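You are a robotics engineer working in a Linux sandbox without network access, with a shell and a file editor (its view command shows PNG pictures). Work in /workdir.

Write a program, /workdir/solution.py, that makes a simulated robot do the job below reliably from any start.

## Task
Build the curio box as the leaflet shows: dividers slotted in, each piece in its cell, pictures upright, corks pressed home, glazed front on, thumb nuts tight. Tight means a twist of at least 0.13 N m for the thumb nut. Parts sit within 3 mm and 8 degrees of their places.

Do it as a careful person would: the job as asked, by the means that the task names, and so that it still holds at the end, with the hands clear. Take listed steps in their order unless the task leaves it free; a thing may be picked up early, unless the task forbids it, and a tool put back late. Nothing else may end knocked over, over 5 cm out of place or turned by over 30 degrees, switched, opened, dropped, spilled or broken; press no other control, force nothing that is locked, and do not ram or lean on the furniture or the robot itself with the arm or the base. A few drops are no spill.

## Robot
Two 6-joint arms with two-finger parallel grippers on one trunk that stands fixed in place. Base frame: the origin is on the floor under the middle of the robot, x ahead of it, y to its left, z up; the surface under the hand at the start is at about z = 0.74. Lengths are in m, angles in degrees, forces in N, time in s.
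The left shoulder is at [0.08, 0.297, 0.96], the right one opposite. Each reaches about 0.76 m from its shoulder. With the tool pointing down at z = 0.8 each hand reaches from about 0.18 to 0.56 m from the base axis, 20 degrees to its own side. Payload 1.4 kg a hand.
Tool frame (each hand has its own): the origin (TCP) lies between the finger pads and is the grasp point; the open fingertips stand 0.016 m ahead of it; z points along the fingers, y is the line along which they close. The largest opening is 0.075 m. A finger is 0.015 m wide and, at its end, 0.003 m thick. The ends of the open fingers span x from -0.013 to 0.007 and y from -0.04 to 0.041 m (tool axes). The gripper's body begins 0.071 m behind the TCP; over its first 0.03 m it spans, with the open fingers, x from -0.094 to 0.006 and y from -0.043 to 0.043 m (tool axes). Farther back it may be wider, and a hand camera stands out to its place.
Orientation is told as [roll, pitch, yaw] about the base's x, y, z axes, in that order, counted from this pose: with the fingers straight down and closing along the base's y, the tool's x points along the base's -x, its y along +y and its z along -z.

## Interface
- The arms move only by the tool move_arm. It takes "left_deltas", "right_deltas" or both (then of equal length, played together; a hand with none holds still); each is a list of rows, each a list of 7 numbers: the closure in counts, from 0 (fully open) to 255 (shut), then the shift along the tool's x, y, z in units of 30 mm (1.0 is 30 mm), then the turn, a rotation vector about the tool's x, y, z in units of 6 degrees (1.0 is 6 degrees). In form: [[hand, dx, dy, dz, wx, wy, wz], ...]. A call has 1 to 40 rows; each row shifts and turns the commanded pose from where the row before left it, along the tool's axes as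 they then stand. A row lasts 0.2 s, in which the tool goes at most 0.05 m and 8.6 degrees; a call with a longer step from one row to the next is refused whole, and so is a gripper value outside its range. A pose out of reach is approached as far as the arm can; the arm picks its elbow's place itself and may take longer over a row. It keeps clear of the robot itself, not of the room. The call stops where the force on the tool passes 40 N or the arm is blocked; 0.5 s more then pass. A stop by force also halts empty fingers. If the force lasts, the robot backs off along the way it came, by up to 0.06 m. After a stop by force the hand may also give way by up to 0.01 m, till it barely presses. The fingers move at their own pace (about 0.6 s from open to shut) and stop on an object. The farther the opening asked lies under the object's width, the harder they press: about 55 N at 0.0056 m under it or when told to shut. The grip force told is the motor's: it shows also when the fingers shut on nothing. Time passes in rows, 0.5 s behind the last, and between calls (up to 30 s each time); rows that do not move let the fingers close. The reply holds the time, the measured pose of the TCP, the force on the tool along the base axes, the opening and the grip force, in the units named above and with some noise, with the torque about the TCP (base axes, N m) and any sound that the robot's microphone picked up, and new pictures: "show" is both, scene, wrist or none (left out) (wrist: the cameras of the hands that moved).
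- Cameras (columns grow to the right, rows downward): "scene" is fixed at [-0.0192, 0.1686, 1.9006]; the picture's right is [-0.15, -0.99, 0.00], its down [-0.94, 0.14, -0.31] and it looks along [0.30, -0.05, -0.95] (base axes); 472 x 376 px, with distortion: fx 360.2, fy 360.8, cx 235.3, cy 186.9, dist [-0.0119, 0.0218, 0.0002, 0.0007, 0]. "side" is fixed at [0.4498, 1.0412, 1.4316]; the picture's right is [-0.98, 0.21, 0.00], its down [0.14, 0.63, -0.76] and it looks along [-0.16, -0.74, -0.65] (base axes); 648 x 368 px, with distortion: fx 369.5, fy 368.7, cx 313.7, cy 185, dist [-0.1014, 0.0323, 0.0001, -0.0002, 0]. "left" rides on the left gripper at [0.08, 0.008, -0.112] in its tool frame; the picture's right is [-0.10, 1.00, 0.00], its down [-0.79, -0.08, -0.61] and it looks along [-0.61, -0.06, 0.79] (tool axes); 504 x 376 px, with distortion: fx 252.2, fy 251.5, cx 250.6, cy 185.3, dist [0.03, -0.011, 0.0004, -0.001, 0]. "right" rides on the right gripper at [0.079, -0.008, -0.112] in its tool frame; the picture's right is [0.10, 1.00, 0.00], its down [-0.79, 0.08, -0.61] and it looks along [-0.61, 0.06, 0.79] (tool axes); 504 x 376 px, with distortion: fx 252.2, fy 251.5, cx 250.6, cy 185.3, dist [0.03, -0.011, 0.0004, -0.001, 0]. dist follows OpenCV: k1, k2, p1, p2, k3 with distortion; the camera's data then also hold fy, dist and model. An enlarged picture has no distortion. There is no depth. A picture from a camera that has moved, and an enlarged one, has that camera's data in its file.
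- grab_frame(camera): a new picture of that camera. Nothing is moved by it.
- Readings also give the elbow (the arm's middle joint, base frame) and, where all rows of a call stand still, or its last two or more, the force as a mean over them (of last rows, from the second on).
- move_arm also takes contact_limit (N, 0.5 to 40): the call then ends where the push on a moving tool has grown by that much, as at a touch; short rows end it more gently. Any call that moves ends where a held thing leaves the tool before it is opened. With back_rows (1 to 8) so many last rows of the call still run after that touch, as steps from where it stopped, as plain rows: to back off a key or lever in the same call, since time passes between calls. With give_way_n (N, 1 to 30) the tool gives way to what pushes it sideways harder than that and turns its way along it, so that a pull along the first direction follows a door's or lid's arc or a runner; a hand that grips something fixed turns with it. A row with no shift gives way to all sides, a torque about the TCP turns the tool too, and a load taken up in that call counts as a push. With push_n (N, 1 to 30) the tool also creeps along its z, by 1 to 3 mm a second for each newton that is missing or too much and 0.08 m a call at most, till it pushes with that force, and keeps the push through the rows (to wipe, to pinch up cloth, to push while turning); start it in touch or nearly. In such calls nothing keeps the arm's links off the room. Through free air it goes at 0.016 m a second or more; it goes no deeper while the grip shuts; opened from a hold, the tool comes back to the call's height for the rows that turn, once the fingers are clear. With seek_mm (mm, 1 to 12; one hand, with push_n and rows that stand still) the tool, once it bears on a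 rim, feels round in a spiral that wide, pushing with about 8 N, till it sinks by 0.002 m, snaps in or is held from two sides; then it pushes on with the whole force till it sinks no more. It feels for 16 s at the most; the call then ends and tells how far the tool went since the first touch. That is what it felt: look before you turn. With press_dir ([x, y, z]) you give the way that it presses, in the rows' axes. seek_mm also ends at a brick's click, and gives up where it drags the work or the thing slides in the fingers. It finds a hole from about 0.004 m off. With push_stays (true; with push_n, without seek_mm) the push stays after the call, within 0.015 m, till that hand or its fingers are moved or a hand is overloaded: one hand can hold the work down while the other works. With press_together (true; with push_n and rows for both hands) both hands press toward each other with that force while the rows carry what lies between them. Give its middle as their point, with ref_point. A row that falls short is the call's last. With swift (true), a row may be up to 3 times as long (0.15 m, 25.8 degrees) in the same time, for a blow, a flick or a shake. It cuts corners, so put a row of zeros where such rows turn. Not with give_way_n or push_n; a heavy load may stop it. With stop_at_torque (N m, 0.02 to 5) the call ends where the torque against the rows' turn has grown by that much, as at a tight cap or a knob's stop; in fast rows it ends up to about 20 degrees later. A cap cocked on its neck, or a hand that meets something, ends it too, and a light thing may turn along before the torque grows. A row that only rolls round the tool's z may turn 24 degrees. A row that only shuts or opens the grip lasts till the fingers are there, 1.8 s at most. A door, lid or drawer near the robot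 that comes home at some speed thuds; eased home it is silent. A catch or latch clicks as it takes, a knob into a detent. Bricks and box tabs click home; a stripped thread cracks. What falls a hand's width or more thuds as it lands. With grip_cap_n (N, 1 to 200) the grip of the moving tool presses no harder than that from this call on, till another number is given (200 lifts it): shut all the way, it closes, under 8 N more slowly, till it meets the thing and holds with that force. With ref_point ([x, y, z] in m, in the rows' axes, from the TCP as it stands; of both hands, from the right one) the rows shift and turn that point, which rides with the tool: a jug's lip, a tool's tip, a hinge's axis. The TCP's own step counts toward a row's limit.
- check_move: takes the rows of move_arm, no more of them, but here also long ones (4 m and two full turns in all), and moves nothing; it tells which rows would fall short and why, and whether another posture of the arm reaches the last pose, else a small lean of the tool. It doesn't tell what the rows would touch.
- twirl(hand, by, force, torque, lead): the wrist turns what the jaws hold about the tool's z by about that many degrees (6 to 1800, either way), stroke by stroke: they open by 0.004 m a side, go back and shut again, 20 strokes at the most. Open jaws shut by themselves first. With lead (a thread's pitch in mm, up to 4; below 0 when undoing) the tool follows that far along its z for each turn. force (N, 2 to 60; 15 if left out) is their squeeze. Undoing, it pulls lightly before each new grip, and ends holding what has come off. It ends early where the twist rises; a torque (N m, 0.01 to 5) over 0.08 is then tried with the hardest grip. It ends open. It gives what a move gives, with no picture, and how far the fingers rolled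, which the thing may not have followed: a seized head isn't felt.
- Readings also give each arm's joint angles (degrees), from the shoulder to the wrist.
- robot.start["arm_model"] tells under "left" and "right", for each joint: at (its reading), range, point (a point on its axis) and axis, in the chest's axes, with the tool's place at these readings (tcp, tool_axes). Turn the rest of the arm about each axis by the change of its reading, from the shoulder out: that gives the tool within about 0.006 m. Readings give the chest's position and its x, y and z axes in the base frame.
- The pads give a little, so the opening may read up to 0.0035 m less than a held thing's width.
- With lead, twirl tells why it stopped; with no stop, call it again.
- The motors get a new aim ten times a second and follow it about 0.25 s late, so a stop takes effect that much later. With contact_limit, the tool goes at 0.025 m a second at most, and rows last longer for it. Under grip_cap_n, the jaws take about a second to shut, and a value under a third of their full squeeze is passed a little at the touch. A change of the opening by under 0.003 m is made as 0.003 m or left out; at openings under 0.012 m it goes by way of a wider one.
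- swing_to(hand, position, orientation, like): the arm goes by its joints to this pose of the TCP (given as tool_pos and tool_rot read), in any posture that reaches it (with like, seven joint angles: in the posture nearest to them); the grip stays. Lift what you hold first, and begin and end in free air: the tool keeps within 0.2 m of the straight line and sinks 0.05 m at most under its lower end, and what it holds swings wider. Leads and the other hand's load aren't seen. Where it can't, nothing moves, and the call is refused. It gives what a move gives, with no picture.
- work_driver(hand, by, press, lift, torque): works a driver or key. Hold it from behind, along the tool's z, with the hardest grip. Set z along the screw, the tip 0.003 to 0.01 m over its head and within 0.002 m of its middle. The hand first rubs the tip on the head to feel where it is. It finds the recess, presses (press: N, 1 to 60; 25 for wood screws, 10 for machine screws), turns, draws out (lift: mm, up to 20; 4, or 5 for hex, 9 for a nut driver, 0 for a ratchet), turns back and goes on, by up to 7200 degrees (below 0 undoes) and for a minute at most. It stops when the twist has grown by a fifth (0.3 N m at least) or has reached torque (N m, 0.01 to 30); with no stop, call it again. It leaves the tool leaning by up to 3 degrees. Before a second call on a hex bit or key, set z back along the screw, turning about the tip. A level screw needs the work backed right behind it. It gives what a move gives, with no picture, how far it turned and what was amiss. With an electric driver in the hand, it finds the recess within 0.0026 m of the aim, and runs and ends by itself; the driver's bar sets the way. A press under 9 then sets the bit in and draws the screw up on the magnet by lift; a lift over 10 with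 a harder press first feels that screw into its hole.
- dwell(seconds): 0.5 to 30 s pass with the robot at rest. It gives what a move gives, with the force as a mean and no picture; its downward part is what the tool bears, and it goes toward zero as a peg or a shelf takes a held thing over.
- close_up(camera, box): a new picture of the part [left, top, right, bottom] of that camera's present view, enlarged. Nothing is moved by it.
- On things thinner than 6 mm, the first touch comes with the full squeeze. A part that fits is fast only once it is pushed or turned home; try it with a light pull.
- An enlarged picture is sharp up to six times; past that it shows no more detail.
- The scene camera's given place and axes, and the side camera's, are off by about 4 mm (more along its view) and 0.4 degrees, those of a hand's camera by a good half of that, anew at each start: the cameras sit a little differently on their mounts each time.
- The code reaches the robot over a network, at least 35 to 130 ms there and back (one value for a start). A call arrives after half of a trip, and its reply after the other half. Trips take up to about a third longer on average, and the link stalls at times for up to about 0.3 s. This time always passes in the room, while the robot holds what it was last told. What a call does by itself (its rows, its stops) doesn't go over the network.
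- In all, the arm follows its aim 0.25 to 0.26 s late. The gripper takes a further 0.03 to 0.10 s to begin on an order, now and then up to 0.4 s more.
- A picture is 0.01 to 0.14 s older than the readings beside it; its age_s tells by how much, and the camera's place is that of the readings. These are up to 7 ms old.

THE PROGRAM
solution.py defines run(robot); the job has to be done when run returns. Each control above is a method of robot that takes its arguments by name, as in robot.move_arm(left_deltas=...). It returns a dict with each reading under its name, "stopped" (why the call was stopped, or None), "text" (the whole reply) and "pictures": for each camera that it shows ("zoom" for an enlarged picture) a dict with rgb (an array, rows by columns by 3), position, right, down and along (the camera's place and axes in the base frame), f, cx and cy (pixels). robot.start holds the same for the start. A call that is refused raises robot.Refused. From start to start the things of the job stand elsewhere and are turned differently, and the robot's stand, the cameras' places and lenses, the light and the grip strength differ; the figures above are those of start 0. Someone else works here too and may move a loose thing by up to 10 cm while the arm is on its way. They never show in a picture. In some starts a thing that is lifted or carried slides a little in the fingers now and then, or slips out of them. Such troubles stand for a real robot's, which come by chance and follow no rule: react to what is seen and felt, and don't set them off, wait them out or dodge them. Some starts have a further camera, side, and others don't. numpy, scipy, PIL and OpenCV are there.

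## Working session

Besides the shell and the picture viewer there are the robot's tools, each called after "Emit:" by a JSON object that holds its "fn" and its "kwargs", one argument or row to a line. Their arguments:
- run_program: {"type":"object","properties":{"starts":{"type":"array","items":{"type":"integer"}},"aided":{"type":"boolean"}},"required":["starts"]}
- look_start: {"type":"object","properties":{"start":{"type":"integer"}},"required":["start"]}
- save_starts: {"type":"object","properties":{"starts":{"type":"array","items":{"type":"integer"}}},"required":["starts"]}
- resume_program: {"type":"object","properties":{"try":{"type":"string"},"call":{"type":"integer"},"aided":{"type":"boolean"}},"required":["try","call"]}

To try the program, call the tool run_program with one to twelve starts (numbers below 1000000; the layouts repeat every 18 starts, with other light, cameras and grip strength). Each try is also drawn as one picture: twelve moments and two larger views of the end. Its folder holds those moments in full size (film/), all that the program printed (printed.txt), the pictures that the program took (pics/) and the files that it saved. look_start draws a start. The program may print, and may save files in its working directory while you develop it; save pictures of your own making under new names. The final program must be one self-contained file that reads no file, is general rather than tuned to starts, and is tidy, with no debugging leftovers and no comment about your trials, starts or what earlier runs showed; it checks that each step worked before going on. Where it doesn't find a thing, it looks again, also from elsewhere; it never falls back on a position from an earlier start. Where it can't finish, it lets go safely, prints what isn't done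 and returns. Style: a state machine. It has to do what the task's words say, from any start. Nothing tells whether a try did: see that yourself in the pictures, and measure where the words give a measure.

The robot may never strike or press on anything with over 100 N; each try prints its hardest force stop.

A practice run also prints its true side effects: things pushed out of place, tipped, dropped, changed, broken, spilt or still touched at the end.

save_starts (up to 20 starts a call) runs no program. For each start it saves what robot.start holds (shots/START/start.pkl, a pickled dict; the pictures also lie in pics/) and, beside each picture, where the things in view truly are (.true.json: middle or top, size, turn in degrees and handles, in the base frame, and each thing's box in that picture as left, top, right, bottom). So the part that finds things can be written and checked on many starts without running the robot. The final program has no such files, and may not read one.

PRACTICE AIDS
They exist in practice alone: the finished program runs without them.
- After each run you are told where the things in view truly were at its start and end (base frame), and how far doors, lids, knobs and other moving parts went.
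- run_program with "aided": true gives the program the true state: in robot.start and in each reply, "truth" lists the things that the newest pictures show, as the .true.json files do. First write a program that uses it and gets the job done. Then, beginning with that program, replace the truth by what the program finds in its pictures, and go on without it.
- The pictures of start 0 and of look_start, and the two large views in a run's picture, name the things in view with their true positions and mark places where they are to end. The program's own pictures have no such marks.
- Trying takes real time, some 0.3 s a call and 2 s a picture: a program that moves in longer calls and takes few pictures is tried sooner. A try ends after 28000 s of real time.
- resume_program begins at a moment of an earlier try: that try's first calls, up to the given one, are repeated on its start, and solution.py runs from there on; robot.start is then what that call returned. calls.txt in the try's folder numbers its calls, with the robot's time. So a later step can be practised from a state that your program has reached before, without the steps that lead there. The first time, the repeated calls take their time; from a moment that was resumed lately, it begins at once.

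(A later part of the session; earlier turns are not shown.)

Emit:
{"fn": "run_program", "kwargs": {
  "starts": [47,54,57,58,67,69,73,74,80,81,88,89],
  "aided": true
}}

```text
start 47: the program ran to its end; ended at 2195 s after 2022 calls; force stops 0; side effects: none; picture: runs/051_start47/film.png
truly, at the start (base frame, m): black curio case middle [0.384, 0.129, 0.769], turned -91.0 degrees; long divider middle [0.561, -0.233, 0.762], turned -89.0 degrees; short divider middle [0.526, -0.154, 0.762], turned -89.0 degrees; short divider middle [0.528, -0.314, 0.762], turned -89.0 degrees; short divider middle [0.493, -0.234, 0.762], turned -89.0 degrees; red pigment jar middle [0.263, 0.266, 0.751], turned -52.0 degrees; blue pigment jar middle [0.397, -0.352, 0.751], turned 60.0 degrees; green pigment jar middle [0.384, -0.082, 0.751], turned -3.0 degrees; red cotton reel middle [0.301, -0.177, 0.755], turned -61.0 degrees; black cotton reel middle [0.423, -0.294, 0.755], turned 72.0 degrees; fish picture block middle [0.435, -0.056, 0.753], turned -177.0 degrees; bee picture block middle [0.328, -0.247, 0.753], turned 150.0 degrees; watch picture block middle [0.266, 0.019, 0.753], turned -80.0 degrees; glazed front middle [0.318, 0.461, 0.753], turned -84.0 degrees; cork stopper middle [0.249, 0.17, 0.748], turned 129.0 degrees; cork stopper middle [0.383, -0.163, 0.748], turned -6.0 degrees
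truly, at the end (base frame, m): black curio case middle [0.395, 0.125, 0.769], turned -85.0 degrees; long divider middle [0.394, 0.126, 0.764], turned -85.0 degrees; short divider middle [0.389, 0.189, 0.764], turned -175.0 degrees; short divider middle [0.4, 0.062, 0.764], turned -175.0 degrees; short divider middle [0.394, 0.126, 0.764], turned -175.0 degrees; blue pigment jar middle [0.419, 0.224, 0.758], turned 171.0 degrees; red cotton reel middle [0.429, 0.096, 0.761], turned -44.0 degrees; black cotton reel middle [0.37, 0.027, 0.761], turned 167.0 degrees; fish picture block middle [0.366, 0.091, 0.759], turned -85.0 degrees; bee picture block middle [0.424, 0.16, 0.759], turned -85.0 degrees; watch picture block middle [0.354, 0.218, 0.759], turned -85.0 degrees; glazed front middle [0.396, 0.125, 0.796], turned 95.0 degrees; cork stopper middle [0.419, 0.224, 0.772], turned 150.0 degrees; cork stopper middle [0.434, 0.032, 0.772], turned 25.0 degrees; cork stopper middle [0.361, 0.155, 0.772], turned 109.0 degrees; thumb nut middle [0.451, 0.261, 0.794], turned -50.0 degrees
watch block: the hand's camera doesn't show the case where it was
The curio box is built.

start 54: the program ran to its end; ended at 2234 s after 2011 calls; force stops 0; side effects: none; picture: runs/051_start54/film.png
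truly, at the start (base frame, m): black curio case middle [0.34, 0.237, 0.769], turned -96.0 degrees; long divider middle [0.501, -0.095, 0.762], turned -90.0 degrees; short divider middle [0.467, -0.015, 0.762], turned -90.0 degrees; short divider middle [0.467, -0.175, 0.762], turned -90.0 degrees; short divider middle [0.433, -0.095, 0.762], turned -90.0 degrees; red pigment jar middle [0.199, 0.138, 0.751], turned -116.0 degrees; blue pigment jar middle [0.271, -0.177, 0.751], turned -17.0 degrees; green pigment jar middle [0.292, -0.305, 0.751], turned -122.0 degrees; red cotton reel middle [0.189, 0.007, 0.755], turned 137.0 degrees; black cotton reel middle [0.343, -0.164, 0.755], turned -175.0 degrees; fish picture block middle [0.322, 0.033, 0.753], turned -164.0 degrees; bee picture block middle [0.585, -0.002, 0.753], turned 110.0 degrees; watch picture block middle [0.367, -0.059, 0.753], turned -81.0 degrees; glazed front middle [0.285, 0.56, 0.753], turned -90.0 degrees; cork stopper middle [0.211, 0.083, 0.748], turned -7.0 degrees; cork stopper middle [0.204, 0.272, 0.748], turned 49.0 degrees
truly, at the end (base frame, m): black curio case middle [0.338, 0.241, 0.769], turned -97.0 degrees; long divider middle [0.338, 0.241, 0.764], turned -97.0 degrees; short divider middle [0.345, 0.304, 0.764], turned -7.0 degrees; short divider middle [0.33, 0.177, 0.764], turned 173.0 degrees; short divider middle [0.338, 0.241, 0.764], turned -7.0 degrees; red pigment jar middle [0.31, 0.276, 0.758], turned -62.0 degrees; blue pigment jar middle [0.381, 0.333, 0.758], turned 52.0 degrees; green pigment jar middle [0.358, 0.141, 0.758], turned 20.0 degrees; red cotton reel middle [0.366, 0.205, 0.761], turned 174.0 degrees; black cotton reel middle [0.295, 0.15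, 0.761], turned -136.0 degrees; fish picture block middle [0.303, 0.213, 0.759], turned -96.0 degrees; bee picture block middle [0.374, 0.269, 0.759], turned -96.0 degrees; watch picture block middle [0.317, 0.339, 0.759], turned -96.0 degrees; glazed front middle [0.338, 0.241, 0.796], turned 84.0 degrees; cork stopper middle [0.31, 0.276, 0.772], turned 15.0 degrees; cork stopper middle [0.358, 0.141, 0.772], turned 26.0 degrees
The curio box is built.

start 57: the program ran to its end; ended at 2753 s after 2384 calls; force stops 0; side effects: none; picture: runs/051_start57/film.png
truly, at the start (base frame, m): black curio case middle [0.453, 0.036, 0.769], turned -97.0 degrees; long divider middle [0.645, -0.341, 0.762], turned -90.0 degrees; short divider middle [0.611, -0.261, 0.762], turned -90.0 degrees; short divider middle [0.611, -0.421, 0.762], turned -90.0 degrees; short divider middle [0.577, -0.342, 0.762], turned -90.0 degrees; red pigment jar middle [0.383, -0.154, 0.751], turned 0.0 degrees; blue pigment jar middle [0.438, -0.166, 0.751], turned -58.0 degrees; green pigment jar middle [0.451, -0.406, 0.751], turned 170.0 degrees; red cotton reel middle [0.497, -0.222, 0.755], turned -67.0 degrees; black cotton reel middle [0.493, -0.154, 0.755], turned 38.0 degrees; fish picture block middle [0.723, -0.283, 0.753], turned -20.0 degrees; bee picture block middle [0.426, -0.33, 0.753], turned 118.0 degrees; watch picture block middle [0.484, -0.348, 0.753], turned -178.0 degrees; glazed front middle [0.426, 0.37, 0.753], turned -92.0 degrees; cork stopper middle [0.386, -0.21, 0.748], turned 67.0 degrees; cork stopper middle [0.328, -0.079, 0.748], turned -18.0 degrees
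truly, at the end (base frame, m): black curio case middle [0.446, 0.041, 0.769], turned -98.0 degrees; long divider middle [0.447, 0.041, 0.764], turned 82.0 degrees; short divider middle [0.447, 0.041, 0.764], turned -8.0 degrees; short divider middle [0.438, -0.022, 0.764], turned -8.0 degrees; short divider middle [0.456, 0.105, 0.764], turned -8.0 degrees; red pigment jar middle [0.42, 0.078, 0.758], turned 52.0 degrees; blue pigment jar middle [0.492, 0.132, 0.758], turned -7.0 degrees; green pigment jar middle [0.465, -0.058, 0.758], turned 176.0 degrees; red cotton reel middle [0.474, 0.006, 0.761], turned -78.0 degrees; black cotton reel middle [0.401, -0.049, 0.761], turned 103.0 degrees; fish picture block middle [0.41, 0.015, 0.759], turned -98.0 degrees; bee picture block middle [0.483, 0.069, 0.759], turned -98.0 degrees; watch picture block middle [0.429, 0.141, 0.759], turned -98.0 degrees; glazed front middle [0.447, 0.042, 0.796], turned 82.0 degrees; cork stopper middle [0.465, -0.058, 0.772], turned 88.0 degrees; cork stopper middle [0.492, 0.132, 0.772], turned 33.0 degrees
The curio box is built.

start 58: the program ran to its end; ended at 1441 s after 1382 calls; force stops 0; side effects: none; picture: runs/051_start58/film.png
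truly, at the start (base frame, m): black curio case middle [0.522, 0.135, 0.769], turned -89.0 degrees; long divider middle [0.713, -0.172, 0.762], turned -83.0 degrees; short divider middle [0.669, -0.097, 0.762], turned -83.0 degrees; short divider middle [0.689, -0.256, 0.762], turned -83.0 degrees; short divider middle [0.645, -0.181, 0.762], turned -83.0 degrees; red pigment jar middle [0.411, 0.155, 0.751], turned 84.0 degrees; blue pigment jar middle [0.357, -0.145, 0.751], turned 59.0 degrees; green pigment jar middle [0.551, -0.33, 0.751], turned -77.0 degrees; red cotton reel middle [0.403, -0.264, 0.755], turned -17.0 degrees; black cotton reel middle [0.539, -0.231, 0.755], turned -162.0 degrees; fish picture block middle [0.496, -0.063, 0.753], turned -65.0 degrees; bee picture block middle [0.786, -0.137, 0.753], turned 161.0 degrees; watch picture block middle [0.494, -0.152, 0.753], turned 55.0 degrees; glazed front middle [0.478, 0.522, 0.753], turned -91.0 degrees; cork stopper middle [0.559, -0.184, 0.748], turned -151.0 degrees; cork stopper middle [0.4, -0.058, 0.748], turned 110.0 degrees
truly, at the end (base frame, m): black curio case middle [0.522, 0.135, 0.769], turned -89.0 degrees; long divider middle [0.522, 0.135, 0.764], turned -89.0 degrees; short divider middle [0.522, 0.135, 0.764], turned -179.0 degrees; short divider middle [0.524, 0.071, 0.764], turned -179.0 degrees; short divider middle [0.521, 0.199, 0.764], turned -179.0 degrees; red pigment jar middle [0.49, 0.166, 0.758], turned 81.0 degrees; blue pigment jar middle [0.553, 0.232, 0.758], turned 121.0 degrees; green pigment jar middle [0.557, 0.04, 0.758], turned -89.0 degrees; red cotton reel middle [0.555, 0.104, 0.761], turned 76.0 degrees; black cotton reel middle [0.492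, 0.039, 0.761], turned -168.0 degrees; fish picture block middle [0.496, -0.063, 0.753], turned -65.0 degrees; bee picture block middle [0.731, -0.174, 0.753], turned 158.0 degrees; watch picture block middle [0.489, 0.231, 0.759], turned -89.0 degrees; glazed front middle [0.478, 0.522, 0.753], turned -91.0 degrees; cork stopper middle [0.557, 0.04, 0.772], turned -150.0 degrees; cork stopper middle [0.553, 0.232, 0.772], turned 153.0 degrees
cork: the left arm stopped: stopped in row 9 (left hand): the arm was blocked (hand on something outside); the commanded pose is now the measured one
Not done: bee block, fish block, glazed front, thumb nut, thumb nut, thumb nut, thumb nut

start 67: the program ran to its end; ended at 2367 s after 2088 calls; force stops 0; side effects: none; picture: runs/051_start67/film.png
truly, at the start (base frame, m): black curio case middle [0.356, 0.094, 0.769], turned 89.0 degrees; long divider middle [0.469, -0.264, 0.762], turned -91.0 degrees; short divider middle [0.437, -0.183, 0.762], turned -91.0 degrees; short divider middle [0.433, -0.343, 0.762], turned -91.0 degrees; short divider middle [0.401, -0.262, 0.762], turned -91.0 degrees; red pigment jar middle [0.227, -0.252, 0.751], turned -71.0 degrees; blue pigment jar middle [0.193, 0.077, 0.751], turned 59.0 degrees; green pigment jar middle [0.195, -0.312, 0.751], turned -144.0 degrees; red cotton reel middle [0.296, -0.207, 0.755], turned -125.0 degrees; black cotton reel middle [0.539, -0.253, 0.755], turned -1.0 degrees; fish picture block middle [0.326, -0.109, 0.753], turned 56.0 degrees; bee picture block middle [0.278, -0.329, 0.753], turned -49.0 degrees; watch picture block middle [0.579, -0.169, 0.753], turned 68.0 degrees; glazed front middle [0.267, 0.403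, 0.753], turned -93.0 degrees; cork stopper middle [0.233, -0.049, 0.748], turned -78.0 degrees; cork stopper middle [0.224, -0.097, 0.748], turned 15.0 degrees
truly, at the end (base frame, m): black curio case middle [0.357, 0.096, 0.769], turned 88.0 degrees; long divider middle [0.357, 0.096, 0.764], turned -92.0 degrees; short divider middle [0.359, 0.16, 0.764], turned 178.0 degrees; short divider middle [0.357, 0.097, 0.764], turned -2.0 degrees; short divider middle [0.355, 0.033, 0.764], turned 178.0 degrees; red pigment jar middle [0.388, 0.064, 0.758], turned -163.0 degrees; green pigment jar middle [0.328, 0.193, 0.758], turned -41.0 degrees; red cotton reel middle [0.325, 0.13, 0.761], turned -97.0 degrees; black cotton reel middle [0.391, 0.192, 0.761], turned 87.0 degrees; fish picture block middle [0.39, 0.127, 0.759], turned 88.0 degrees; bee picture block middle [0.323, 0.066, 0.759], turned 89.0 degrees; watch picture block middle [0.386, 0.0, 0.759], turned 88.0 degrees; glazed front middle [0.357, 0.097, 0.796], turned 88.0 degrees; cork stopper middle [0.328, 0.193, 0.772], turned -21.0 degrees; cork stopper middle [0.323, 0.002, 0.772], turned 13.0 degrees; cork stopper middle [0.388, 0.064, 0.772], turned 11.0 degrees
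The curio box is built.

start 69: the program ran to its end; ended at 2430 s after 2048 calls; force stops 0; side effects: none; picture: runs/051_start69/film.png
truly, at the start (base frame, m): black curio case middle [0.416, 0.081, 0.769], turned -99.0 degrees; long divider middle [0.59, -0.3, 0.762], turned -87.0 degrees; short divider middle [0.553, -0.222, 0.762], turned -87.0 degrees; short divider middle [0.56, -0.382, 0.762], turned -87.0 degrees; short divider middle [0.522, -0.303, 0.762], turned -87.0 degrees; red pigment jar middle [0.354, -0.27, 0.751], turned 24.0 degrees; blue pigment jar middle [0.651, -0.148, 0.751], turned 75.0 degrees; green pigment jar middle [0.43, -0.442, 0.751], turned -26.0 degrees; red cotton reel middle [0.292, -0.328, 0.755], turned -157.0 degrees; black cotton reel middle [0.444, -0.286, 0.755], turned -115.0 degrees; fish picture block middle [0.427, -0.179, 0.753], turned 80.0 degrees; bee picture block middle [0.668, -0.218, 0.753], turned 126.0 degrees; watch picture block middle [0.366, -0.181, 0.753], turned 177.0 degrees; glazed front middle [0.348, 0.433, 0.753], turned -91.0 degrees; cork stopper middle [0.283, 0.049, 0.748], turned 145.0 degrees; cork stopper middle [0.286, -0.45, 0.748], turned -180.0 degrees
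truly, at the end (base frame, m): black curio case middle [0.415, 0.083, 0.769], turned -99.0 degrees; long divider middle [0.415, 0.083, 0.764], turned 81.0 degrees; short divider middle [0.405, 0.02, 0.764], turned 171.0 degrees; short divider middle [0.426, 0.146, 0.764], turned -9.0 degrees; short divider middle [0.415, 0.083, 0.764], turned -9.0 degrees; red pigment jar middle [0.389, 0.12, 0.758], turned 104.0 degrees; blue pigment jar middle [0.463, 0.173, 0.758], turned 141.0 degrees; green pigment jar middle [0.432, -0.016, 0.758], turned 85.0 degrees; red cotton reel middle [0.441, 0.047, 0.761], turned -32.0 degrees; black cotton reel middle [0.368, -0.006, 0.761], turned -124.0 degrees; fish picture block middle [0.379, 0.057, 0.759], turned -99.0 degrees; bee picture block middle [0.452, 0.11, 0.759], turned -99.0 degrees; watch picture block middle [0.399, 0.182, 0.759], turned -99.0 degrees; glazed front middle [0.416, 0.084, 0.796], turned 81.0 degrees; cork stopper middle [0.463, 0.173, 0.772], turned 168.0 degrees; cork stopper middle [0.432, -0.016, 0.772], turned -98.0 degrees
fish block: it doesn't go in
The curio box is built.

start 73: the program ran to its end; ended at 931 s after 951 calls; force stops 0; side effects: none; picture: runs/051_start73/film.png
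truly, at the start (base frame, m): black curio case middle [0.492, 0.011, 0.769], turned -91.0 degrees; long divider middle [0.685, -0.329, 0.762], turned -99.0 degrees; short divider middle [0.664, -0.245, 0.762], turned -99.0 degrees; short divider middle [0.64, -0.403, 0.762], turned -99.0 degrees; short divider middle [0.618, -0.318, 0.762], turned -99.0 degrees; red pigment jar middle [0.36, -0.479, 0.751], turned 126.0 degrees; blue pigment jar middle [0.368, 0.02, 0.751], turned -31.0 degrees; green pigment jar middle [0.337, -0.392, 0.751], turned 176.0 degrees; red cotton reel middle [0.518, -0.185, 0.755], turned 83.0 degrees; black cotton reel middle [0.354, -0.227, 0.755], turned -13.0 degrees; fish picture block middle [0.465, -0.174, 0.753], turned 86.0 degrees; bee picture block middle [0.499, -0.348, 0.753], turned -162.0 degrees; watch picture block middle [0.42, -0.24, 0.753], turned -70.0 degrees; glazed front middle [0.434, 0.337, 0.753], turned -87.0 degrees; cork stopper middle [0.518, -0.278, 0.748], turned -124.0 degrees; cork stopper middle [0.41, -0.358, 0.748], turned 156.0 degrees
truly, at the end (base frame, m): black curio case middle [0.492, 0.011, 0.769], turned -91.0 degrees; long divider middle [0.493, 0.011, 0.764], turned -91.0 degrees; short divider middle [0.492, -0.053, 0.764], turned 179.0 degrees; short divider middle [0.493, 0.011, 0.764], turned 179.0 degrees; short divider middle [0.493, 0.075, 0.764], turned 179.0 degrees; red pigment jar middle [0.461, 0.044, 0.758], turned 156.0 degrees; blue pigment jar middle [0.527, 0.107, 0.758], turned 29.0 degrees; green pigment jar middle [0.524, -0.085, 0.758], turned -170.0 degrees; red cotton reel middle [0.524, -0.021, 0.761], turned 68.0 degrees; black cotton reel middle [0.459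, -0.084, 0.761], turned -30.0 degrees; fish picture block middle [0.46, -0.02, 0.759], turned -91.0 degrees; bee picture block middle [0.525, 0.043, 0.759], turned -90.0 degrees; watch picture block middle [0.462, 0.107, 0.759], turned -91.0 degrees; glazed front middle [0.493, 0.011, 0.796], turned 89.0 degrees; cork stopper middle [0.461, 0.044, 0.772], turned -81.0 degrees; cork stopper middle [0.524, -0.085, 0.772], turned -162.0 degrees
glazed front: the hand's camera doesn't show the case where it was
glazed front: it is out of reach
glazed front: it is out of reach
glazed front: it is out of reach
glazed front: it is out of reach
Not done: glazed front, thumb nut, thumb nut, thumb nut, thumb nut

start 74: the program ran to its end; ended at 2450 s after 2081 calls; force stops 0; side effects: none; picture: runs/051_start74/film.png
truly, at the start (base frame, m): black curio case middle [0.401, 0.146, 0.769], turned -90.0 degrees; long divider middle [0.551, -0.195, 0.762], turned -90.0 degrees; short divider middle [0.517, -0.115, 0.762], turned -90.0 degrees; short divider middle [0.517, -0.275, 0.762], turned -90.0 degrees; short divider middle [0.483, -0.195, 0.762], turned -90.0 degrees; red pigment jar middle [0.262, 0.016, 0.751], turned -115.0 degrees; blue pigment jar middle [0.617, -0.306, 0.751], turned 141.0 degrees; green pigment jar middle [0.261, -0.293, 0.751], turned -92.0 degrees; red cotton reel middle [0.322, -0.086, 0.755], turned -12.0 degrees; black cotton reel middle [0.238, -0.227, 0.755], turned -1.0 degrees; fish picture block middle [0.386, -0.096, 0.753], turned -7.0 degrees; bee picture block middle [0.635, -0.077, 0.753], turned -47.0 degrees; watch picture block middle [0.418, -0.369, 0.753], turned -19.0 degrees; glazed front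 middle [0.33, 0.453, 0.753], turned -89.0 degrees; cork stopper middle [0.332, -0.138, 0.748], turned 33.0 degrees; cork stopper middle [0.431, -0.192, 0.748], turned -149.0 degrees
truly, at the end (base frame, m): black curio case middle [0.402, 0.148, 0.769], turned -90.0 degrees; long divider middle [0.402, 0.148, 0.764], turned -90.0 degrees; short divider middle [0.402, 0.148, 0.764], turned -180.0 degrees; short divider middle [0.402, 0.085, 0.764], turned -180.0 degrees; short divider middle [0.402, 0.212, 0.764], turned 0.0 degrees; blue pigment jar middle [0.435, 0.244, 0.758], turned -85.0 degrees; red cotton reel middle [0.435, 0.116, 0.761], turned 43.0 degrees; black cotton reel middle [0.37, 0.053, 0.761], turned -76.0 degrees; fish picture block middle [0.37, 0.117, 0.759], turned -90.0 degrees; bee picture block middle [0.435, 0.181, 0.759], turned -90.0 degrees; watch picture block middle [0.37, 0.244, 0.759], turned -90.0 degrees; glazed front middle [0.403, 0.149, 0.796], turned 90.0 degrees; cork stopper middle [0.435, 0.244, 0.772], turned 91.0 degrees; cork stopper middle [0.37, 0.181, 0.772], turned -105.0 degrees; cork stopper middle [0.435, 0.052, 0.772], turned -59.0 degrees; thumb nut middle [0.469, 0.279, 0.794], turned -53.0 degrees
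The curio box is built.

start 80: the program ran to its end; ended at 2552 s after 2102 calls; force stops 0; side effects: none; picture: runs/051_start80/film.png
truly, at the start (base frame, m): black curio case middle [0.46, 0.093, 0.769], turned -90.0 degrees; long divider middle [0.592, -0.258, 0.762], turned -90.0 degrees; short divider middle [0.558, -0.178, 0.762], turned -90.0 degrees; short divider middle [0.559, -0.338, 0.762], turned -90.0 degrees; short divider middle [0.524, -0.258, 0.762], turned -90.0 degrees; red pigment jar middle [0.309, -0.145, 0.751], turned -19.0 degrees; blue pigment jar middle [0.349, 0.019, 0.751], turned 40.0 degrees; green pigment jar middle [0.704, -0.291, 0.751], turned 153.0 degrees; red cotton reel middle [0.462, -0.099, 0.755], turned 127.0 degrees; black cotton reel middle [0.426, -0.322, 0.755], turned 146.0 degrees; fish picture block middle [0.659, -0.142, 0.753], turned 99.0 degrees; bee picture block middle [0.39, -0.178, 0.753], turned -150.0 degrees; watch picture block middle [0.358, -0.322, 0.753], turned 20.0 degrees; glazed front middle [0.382, 0.416, 0.753], turned -94.0 degrees; cork stopper middle [0.322, -0.203, 0.748], turned -156.0 degrees; cork stopper middle [0.428, -0.45, 0.748], turned 138.0 degrees
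truly, at the end (base frame, m): black curio case middle [0.459, 0.093, 0.769], turned -91.0 degrees; long divider middle [0.459, 0.094, 0.764], turned -91.0 degrees; short divider middle [0.46, 0.157, 0.764], turned 179.0 degrees; short divider middle [0.457, 0.029, 0.764], turned -1.0 degrees; red pigment jar middle [0.428, 0.126, 0.758], turned 54.0 degrees; blue pigment jar middle [0.493, 0.189, 0.758], turned 54.0 degrees; green pigment jar middle [0.489, -0.002, 0.758], turned 152.0 degrees; red cotton reel middle [0.49, 0.061, 0.761], turned -172.0 degrees; black cotton reel middle [0.425, -0.001, 0.761], turned 145.0 degrees; fish picture block middle [0.427, 0.062, 0.759], turned -91.0 degrees; bee picture block middle [0.492, 0.125, 0.759], turned -91.0 degrees; watch picture block middle [0.429, 0.19, 0.759], turned -91.0 degrees; glazed front middle [0.46, 0.094, 0.796], turned 89.0 degrees; cork stopper middle [0.493, 0.189, 0.772], turned -96.0 degrees; cork stopper middle [0.428, 0.126, 0.772], turned -134.0 degrees; cork stopper middle [0.489, -0.002, 0.772], turned 174.0 degrees
The curio box is built.

start 81: the program ran to its end; ended at 481 s after 429 calls; force stops 0; side effects: none; picture: runs/051_start81/film.png
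truly, at the start (base frame, m): black curio case middle [0.481, 0.041, 0.769], turned -93.0 degrees; long divider middle [0.67, -0.317, 0.762], turned -82.0 degrees; short divider middle [0.626, -0.242, 0.762], turned -82.0 degrees; short divider middle [0.647, -0.401, 0.762], turned -82.0 degrees; short divider middle [0.603, -0.326, 0.762], turned -82.0 degrees; red pigment jar middle [0.435, -0.22, 0.751], turned 112.0 degrees; blue pigment jar middle [0.375, -0.282, 0.751], turned -143.0 degrees; green pigment jar middle [0.38, -0.457, 0.751], turned 46.0 degrees; red cotton reel middle [0.319, -0.386, 0.755], turned 46.0 degrees; black cotton reel middle [0.516, -0.352, 0.755], turned -49.0 degrees; fish picture block middle [0.356, -0.158, 0.753], turned -43.0 degrees; bee picture block middle [0.382, -0.372, 0.753], turned -117.0 degrees; watch picture block middle [0.353, -0.074, 0.753], turned 0.0 degrees; glazed front middle [0.439, 0.357, 0.753], turned -94.0 degrees; cork stopper middle [0.484, -0.188, 0.748], turned 72.0 degrees; cork stopper middle [0.354, 0.003, 0.748], turned -158.0 degrees
truly, at the end (base frame, m): black curio case middle [0.481, 0.041, 0.769], turned -93.0 degrees; long divider middle [0.481, 0.041, 0.764], turned -93.0 degrees; short divider middle [0.685, -0.253, 0.762], turned -125.0 degrees; short divider middle [0.593, -0.384, 0.762], turned -125.0 degrees; short divider middle [0.589, -0.28, 0.749], turned -125.0 degrees; red pigment jar middle [0.435, -0.22, 0.751], turned 112.0 degrees; blue pigment jar middle [0.375, -0.282, 0.751], turned -143.0 degrees; green pigment jar middle [0.38, -0.457, 0.751], turned 46.0 degrees; red cotton reel middle [0.319, -0.386, 0.755], turned 46.0 degrees; black cotton reel middle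 [0.516, -0.352, 0.755], turned -49.0 degrees; fish picture block middle [0.356, -0.158, 0.753], turned -43.0 degrees; bee picture block middle [0.382, -0.372, 0.753], turned -117.0 degrees; watch picture block middle [0.353, -0.074, 0.753], turned 0.0 degrees; glazed front middle [0.439, 0.357, 0.753], turned -94.0 degrees; cork stopper middle [0.484, -0.188, 0.748], turned 72.0 degrees; cork stopper middle [0.354, 0.003, 0.748], turned -158.0 degrees
short divider: the jaws haven't shut on it
short divider: the jaws haven't shut on it
short divider: the jaws haven't shut on it
short divider: the jaws haven't shut on it
short divider: the jaws haven't shut on it
short divider: the jaws haven't shut on it
short divider: the jaws haven't shut on it
short divider: the jaws haven't shut on it
Not done: short divider, short divider, short divider, blue jar, red jar, green jar, cork, cork, cork, red reel, black reel, watch block, bee block, fish block, glazed front, thumb nut, thumb nut, thumb nut, thumb nut

start 88: the program ran to its end; ended at 2682 s after 2404 calls; force stops 0; side effects: none; picture: runs/051_start88/film.png
truly, at the start (base frame, m): black curio case middle [0.485, 0.021, 0.769], turned -84.0 degrees; long divider middle [0.642, -0.321, 0.762], turned -89.0 degrees; short divider middle [0.607, -0.242, 0.762], turned -89.0 degrees; short divider middle [0.609, -0.402, 0.762], turned -89.0 degrees; short divider middle [0.574, -0.322, 0.762], turned -89.0 degrees; red pigment jar middle [0.501, -0.167, 0.751], turned -129.0 degrees; blue pigment jar middle [0.753, -0.404, 0.751], turned 83.0 degrees; green pigment jar middle [0.437, -0.294, 0.751], turned -27.0 degrees; red cotton reel middle [0.418, -0.225, 0.755], turned -122.0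 degrees; black cotton reel middle [0.389, -0.337, 0.755], turned -178.0 degrees; fish picture block middle [0.365, -0.052, 0.753], turned 10.0 degrees; bee picture block middle [0.751, -0.232, 0.753], turned -161.0 degrees; watch picture block middle [0.414, -0.399, 0.753], turned -118.0 degrees; glazed front middle [0.44, 0.349, 0.753], turned -86.0 degrees; cork stopper middle [0.362, 0.105, 0.748], turned 36.0 degrees; cork stopper middle [0.37, -0.108, 0.748], turned 19.0 degrees
truly, at the end (base frame, m): black curio case middle [0.487, 0.018, 0.769], turned -84.0 degrees; long divider middle [0.487, 0.018, 0.764], turned 95.0 degrees; short divider middle [0.487, 0.018, 0.764], turned 5.0 degrees; short divider middle [0.493, -0.045, 0.764], turned 6.0 degrees; short divider middle [0.481, 0.082, 0.764], turned 5.0 degrees; red pigment jar middle [0.453, 0.047, 0.758], turned -137.0 degrees; blue pigment jar middle [0.51, 0.117, 0.758], turned -158.0 degrees; green pigment jar middle [0.529, -0.074, 0.758], turned -23.0 degrees; red cotton reel middle [0.522, -0.01, 0.761], turned -131.0 degrees; black cotton reel middle [0.464, -0.08, 0.761], turned -173.0 degrees; fish picture block middle [0.458, -0.016, 0.759], turned -84.0 degrees; bee picture block middle [0.516, 0.053, 0.759], turned -84.0 degrees; watch picture block middle [0.446, 0.111, 0.759], turned -85.0 degrees; glazed front middle [0.488, 0.018, 0.796], turned 96.0 degrees; cork stopper middle [0.51, 0.117, 0.772], turned 26.0 degrees; cork stopper middle [0.453, 0.047, 0.772], turned 7.0 degrees
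The curio box is built.

start 89: the program ran to its end; ended at 1072 s after 1059 calls; force stops 0; side effects: none; picture: runs/051_start89/film.png
truly, at the start (base frame, m): black curio case middle [0.48, 0.125, 0.769], turned -89.0 degrees; long divider middle [0.651, -0.195, 0.762], turned -90.0 degrees; short divider middle [0.617, -0.115, 0.762], turned -90.0 degrees; short divider middle [0.617, -0.275, 0.762], turned -90.0 degrees; short divider middle [0.583, -0.195, 0.762], turned -90.0 degrees; red pigment jar middle [0.371, -0.031, 0.751], turned 69.0 degrees; blue pigment jar middle [0.366, -0.106, 0.751], turned -175.0 degrees; green pigment jar middle [0.365, 0.03, 0.751], turned 134.0 degrees; red cotton reel middle [0.4, -0.214, 0.755], turned -140.0 degrees; black cotton reel middle [0.48, -0.343, 0.755], turned 164.0 degrees; fish picture block middle [0.716, -0.329, 0.753], turned -158.0 degrees; bee picture block middle [0.454, -0.275, 0.753], turned -103.0 degrees; watch picture block middle [0.755, -0.119, 0.753], turned 147.0 degrees; glazed front middle [0.417, 0.466, 0.753], turned -86.0 degrees; cork stopper middle [0.351, 0.091, 0.748], turned 147.0 degrees; cork stopper middle [0.338, -0.239, 0.748], turned -5.0 degrees
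truly, at the end (base frame, m): black curio case middle [0.48, 0.125, 0.769], turned -89.0 degrees; long divider middle [0.48, 0.126, 0.764], turned 91.0 degrees; short divider middle [0.48, 0.189, 0.764], turned 1.0 degrees; short divider middle [0.481, 0.125, 0.764], turned 1.0 degrees; short divider middle [0.481, 0.061, 0.764], turned 1.0 degrees; red pigment jar middle [0.448, 0.158, 0.758], turned 131.0 degrees; blue pigment jar middle [0.511, 0.222, 0.758], turned -115.0 degrees; green pigment jar middle [0.514, 0.03, 0.758], turned 165.0 degrees; red cotton reel middle [0.513, 0.094, 0.761], turned -64.0 degrees; black cotton reel middle [0.45, 0.03, 0.761], turned 166.0 degrees; fish picture block middle [0.716, -0.329, 0.753], turned -158.0 degrees; bee picture block middle [0.454, -0.275, 0.753], turned -103.0 degrees; watch picture block middle [0.755, -0.119, 0.753], turned 147.0 degrees; glazed front middle [0.417, 0.466, 0.753], turned -86.0 degrees; cork stopper middle [0.511, 0.222, 0.772], turned 162.0 degrees; cork stopper middle [0.514, 0.03, 0.772], turned -30.0 degrees
Not done: watch block, bee block, fish block, glazed front, thumb nut, thumb nut, thumb nut, thumb nut
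```

```bash
cd /workdir && ls runs | tail -15 && wc -l src/*.py && grep -v -e kept -e "head pan" runs/051_start58/log.txt | cut -c1-220 | tail -120
```

```text
050_start67
050_start68
050_start69
051_start47
051_start54
051_start57
051_start58
051_start67
051_start69
051_start73
051_start74
051_start80
051_start81
051_start88
051_start89
   191 src/p1_geometry.py
   326 src/p2_vision.py
   113 src/p3_models.py
   257 src/p4_arm.py
   129 src/p5_space.py
   245 src/p6_parts.py
   186 src/p7_survey.py
   316 src/p8_bench.py
   184 src/p9_insert.py
    93 src/pa_fasten.py
   476 src/pb_job.py
  2516 total
  hover 0.44 70 [-10.3 3.3 0.6 | 0.0 -0.0 0.0]
  close 0.33 108 [-0.8 2.3 1.5 | 0.0 -0.0 -0.0]
  close 0.31 108 [-0.4 1.8 1.0 | 0.0 0.0 0.0]
  close 0.28 108 [0.7 1.6 -0.3 | 0.0 0.0 0.0]
  hover 0.51 123 [7.5 -14.1 0.9 | 0.0 -0.0 -0.0]
  close 0.32 131 [-0.3 -0.0 0.2 | -0.0 0.0 0.5]
  close 0.24 131 [1.7 0.2 1.5 | 0.0 -0.0 -0.2]
== survey bee block call 1186 t 1265 cpu 140 mem 261
find_case 0.82 0.90 [0.9 -1.4 -0.0 | 0.0 -0.0 -0.0] [-0.0 -0.0 -0.0 | 0.0 -0.0 -0.0]
assign 6 () [1.0 1.0 1.0]
== choose bee block call 1203 t 1271 cpu 143 mem 261
  route [781.9 -138.3] (30.36 drag right 63.00 1.25 -63.00 [747.2 -133.8])
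== approach bee block call 1204 t 1271 cpu 145 mem 261
  locate bee block ((bee block 1.02 [0.0 -1.3]) (thumb nut 0.85 [-9.0 11.0]))
  hover 0.47 125 [-1.0 1.4 0.3 | -0.0 0.0 0.8]
  close 1.00 129 [1.3 -0.9 0.6 | -0.0 0.1 0.8]
== drag bee block call 1208 t 1287 cpu 145 mem 261
  true ([782.0 -138.0 753.0] 0 161.00)
  at drag [-0.4 -2.9 -2.9 | -0.5 0.1 -0.0] [-2.8 0.0 -0.8]
  touch [1.8 -0.7 -1.9] [-0.3 0.8 2.2] ([782.0 -138.0 753.0] 1 161.00)
  pulled [-7.4 -0.3 -0.6] [9.3 2.0 -2.2] ([781.0 -138.0 753.0] 0 161.00)
  pulled [-18.0 -0.5 -0.9] [4.4 0.7 -1.0] ([781.0 -138.0 753.0] 0 160.00)
  pulled [-29.4 0.5 -1.4] [3.1 1.9 1.2] ([781.0 -138.0 753.0] 0 160.00)
  dragged ([781.0 -138.0 753.0] 0 160.00)
== choose bee block call 1228 t 1302 cpu 145 mem 261
  route [750.7 -136.3] (24.91 drag right 63.00 -3.17 50.50 [738.8 -152.4])
== approach bee block call 1229 t 1302 cpu 146 mem 261
  locate bee block ((bee block 0.82 [-9.0 -17.4]) (thumb nut 0.84 [-16.6 2.1]))
  hover 0.25 99 [-0.5 2.1 0.0 | -0.0 -0.0 -0.0]
  hover 0.05 97 [0.1 0.7 -0.0 | 0.0 0.0 -0.0]
  close 0.16 99 [-0.1 -1.6 1.0 | 0.0 0.0 -0.0]
  close 0.06 98 [-0.9 0.1 1.2 | 0.0 -0.0 0.0]
  close 0.15 99 [-1.2 0.5 0.6 | -0.0 -0.0 0.0]
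  hover 0.05 129 [-2.0 -3.7 0.0 | -0.0 0.0 0.6]
  close 0.22 131 [-0.5 0.7 1.7 | -0.0 -0.0 -0.3]
  close 0.17 126 [-3.9 -1.6 -0.2 | -0.0 -0.0 -0.6]
  locate bee block ((bee block 0.84 [-8.8 -17.3]) (thumb nut 0.86 [-16.6 2.1]))
  hover 0.44 64 [2.7 1.5 -0.2 | -0.0 0.0 -0.0]
  hover 0.35 68 [-9.1 2.4 0.5 | 0.0 -0.0 0.0]
  close 0.24 106 [-0.6 0.7 0.8 | -0.0 -0.0 -0.0]
  close 0.27 106 [-1.0 2.6 2.2 | -0.0 -0.0 0.0]
  close 0.28 106 [0.3 1.9 -0.2 | -0.0 0.0 0.0]
  hover 0.46 123 [4.6 -14.5 0.9 | 0.0 0.0 -0.3]
  close 0.37 131 [-0.1 0.2 1.3 | -0.0 0.0 0.0]
  close 0.24 131 [-2.1 -4.2 -0.5 | -0.0 -0.0 -0.4]
== survey bee block call 1245 t 1315 cpu 147 mem 261
find_case 0.82 0.90 [0.9 -1.4 -0.0 | 0.0 -0.0 0.0] [0.0 0.0 -0.0 | 0.0 -0.0 0.0]
assign 6 () [1.0 1.0 1.0]
== choose bee block call 1262 t 1322 cpu 151 mem 261
  route [780.0 -139.5] (29.64 drag right 63.00 1.25 -63.00 [745.3 -135.0])
== approach bee block call 1263 t 1322 cpu 153 mem 261
  locate bee block ((bee block 1.01 [-1.2 -1.3]) (thumb nut 0.85 [-9.0 11.0]))
  hover 0.45 107 [0.9 0.3 -0.2 | 0.0 0.0 1.3]
  close 1.00 129 [-0.4 -0.4 0.9 | 0.0 0.1 0.2]
== drag bee block call 1267 t 1338 cpu 153 mem 261
  true ([781.0 -138.0 753.0] 0 160.00)
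  at drag [-0.2 -9.0 -4.0 | 0.4 0.1 0.1] [-2.4 -1.0 1.0]
  touch [1.6 0.1 -1.7] [-0.4 0.1 1.2] ([781.0 -138.0 753.0] 0 160.00)
  pulled [-6.1 -1.1 -0.9] [8.0 2.8 -1.6] ([780.0 -138.0 753.0] 0 160.00)
  pulled [-18.0 0.1 -1.5] [3.4 0.2 0.0] ([780.0 -138.0 753.0] 0 160.00)
  pulled [-30.5 0.7 -1.1] [3.0 0.7 0.5] ([778.0 -138.0 754.0] 5 160.00)
  dragged ([779.0 -138.0 753.0] 0 160.00)
== choose bee block call 1284 t 1351 cpu 153 mem 261
  route [749.1 -137.8] (24.63 drag right 63.00 -3.16 50.50 [737.2 -153.8])
== approach bee block call 1285 t 1351 cpu 154 mem 261
  locate bee block ((bee block 0.82 [-9.8 -19.0]) (thumb nut 0.84 [-16.1 0.7]))
  hover 0.30 98 [-1.4 1.9 0.1 | 0.0 -0.0 0.0]
  hover 0.05 98 [0.4 -0.5 -0.0 | 0.0 -0.0 0.0]
  close 0.14 97 [-0.9 -1.5 0.3 | 0.0 -0.0 0.0]
  close 0.06 96 [-1.1 0.1 0.9 | -0.0 -0.0 -0.0]
  close 0.14 98 [-1.4 0.3 -1.2 | -0.0 -0.0 -0.0]
  hover 0.05 129 [3.3 -1.8 0.2 | -0.0 0.0 0.2]
  close 0.15 130 [0.8 -1.0 -1.1 | 0.0 0.0 -0.2]
  close 0.21 131 [-4.0 -2.3 2.3 | 0.0 0.0 0.8]
  locate bee block ((bee block 0.83 [-9.6 -20.0]) (thumb nut 0.85 [-16.1 0.7]))
  hover 0.44 68 [1.7 0.7 -0.1 | 0.0 0.0 -0.0]
  hover 0.46 69 [-11.1 1.2 0.6 | -0.0 -0.0 -0.0]
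  close 0.30 106 [-0.5 2.1 0.9 | 0.0 -0.0 -0.0]
  close 0.22 105 [-0.4 1.2 0.4 | 0.0 -0.0 0.0]
  close 0.26 105 [-0.1 1.6 -0.4 | 0.0 -0.0 0.0]
  hover 0.47 123 [3.9 -14.8 0.8 | 0.0 0.0 -0.3]
  close 0.35 131 [-0.4 0.3 -0.3 | -0.0 -0.0 -0.5]
  close 0.25 131 [-3.7 -3.7 -0.9 | -0.0 0.0 -0.5]
== survey bee block call 1301 t 1363 cpu 155 mem 261
find_case 0.82 0.90 [0.9 -1.4 -0.0 | 0.0 -0.0 0.0] [0.0 -0.0 -0.0 | 0.0 -0.0 0.0]
assign 6 () [1.0 1.0 1.0]
== choose bee block call 1318 t 1370 cpu 158 mem 261
  route [778.9 -138.3] (29.39 drag right 63.00 5.55 63.00 [736.5 -194.0])
== approach bee block call 1319 t 1370 cpu 160 mem 261
  locate bee block ((bee block 1.02 [0.0 -2.5]) (thumb nut 0.86 [7.7 9.4]))
  hover 0.68 118 [1.0 -0.3 0.8 | -0.0 -0.0 1.2]
  close 0.99 116 [0.4 -0.2 0.4 | -0.0 0.0 0.2]
== drag bee block call 1323 t 1385 cpu 160 mem 261
  true ([779.0 -138.0 753.0] 0 160.00)
  at drag [0.1 8.0 -4.3 | 0.1 -0.2 -0.2] [-0.3 -0.1 -0.5]
  touch [1.8 -2.2 -2.0] [0.0 0.7 2.1] ([779.0 -138.0 753.0] 0 160.00)
  pulled [-10.6 -17.4 -0.8] [8.2 1.8 -1.7] ([778.0 -139.0 753.0] 0 160.00)
  pulled [-24.5 -37.9 -1.9] [-2.3 -0.3 2.9] ([775.0 -143.0 753.0] 0 161.00)
  pulled [-47.2 -58.8 -16.5] [3.5 0.9 -1.7] ([775.0 -143.0 753.0] 0 161.00)
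  dragged ([775.0 -143.0 753.0] 0 161.00)
== choose bee block call 1341 t 1399 cpu 161 mem 261
gone bee block [729.7 -191.5]
== survey bee block call 1342 t 1399 cpu 161 mem 261
find_case 0.82 0.90 [0.9 -1.4 -0.0 | 0.0 -0.0 -0.0] [0.0 0.0 -0.0 | 0.0 -0.0 -0.0]
assign 6 () [1.0 1.0 1.0]
== choose bee block call 1359 t 1406 cpu 163 mem 261
  route [774.0 -144.0] (27.07 drag right 63.00 0.51 63.00 [731.2 -199.4])
== approach bee block call 1360 t 1406 cpu 165 mem 261
  locate bee block ((bee block 1.01 [0.0 -2.5]) (thumb nut 0.86 [7.7 9.4]))
  hover 0.60 106 [0.9 -0.6 0.8 | -0.0 -0.0 1.9]
  close 0.98 126 [0.3 -0.1 0.2 | 0.0 0.1 0.0]
== drag bee block call 1364 t 1420 cpu 165 mem 261
  true ([775.0 -143.0 753.0] 0 161.00)
  at drag [-0.5 8.6 -4.4 | -0.1 -0.1 -0.2] [0.7 -0.3 0.3]
  touch [3.1 -2.3 -0.4] [1.7 0.7 2.1] ([775.0 -143.0 753.0] 1 161.00)
  pulled [-10.7 -17.3 0.2] [4.6 0.9 0.0] ([759.0 -151.0 753.0] 0 160.00)
  pulled [-24.6 -37.5 -0.0] [5.9 1.0 0.8] ([743.0 -162.0 753.0] 0 160.00)
  pulled [-39.0 -57.0 -0.2] [2.4 0.1 0.6] ([731.0 -173.0 753.0] 0 158.00)
  dragged ([731.0 -174.0 753.0] 0 158.00)
== finish bee block call 1381 t 1434 cpu 165 mem 261
```

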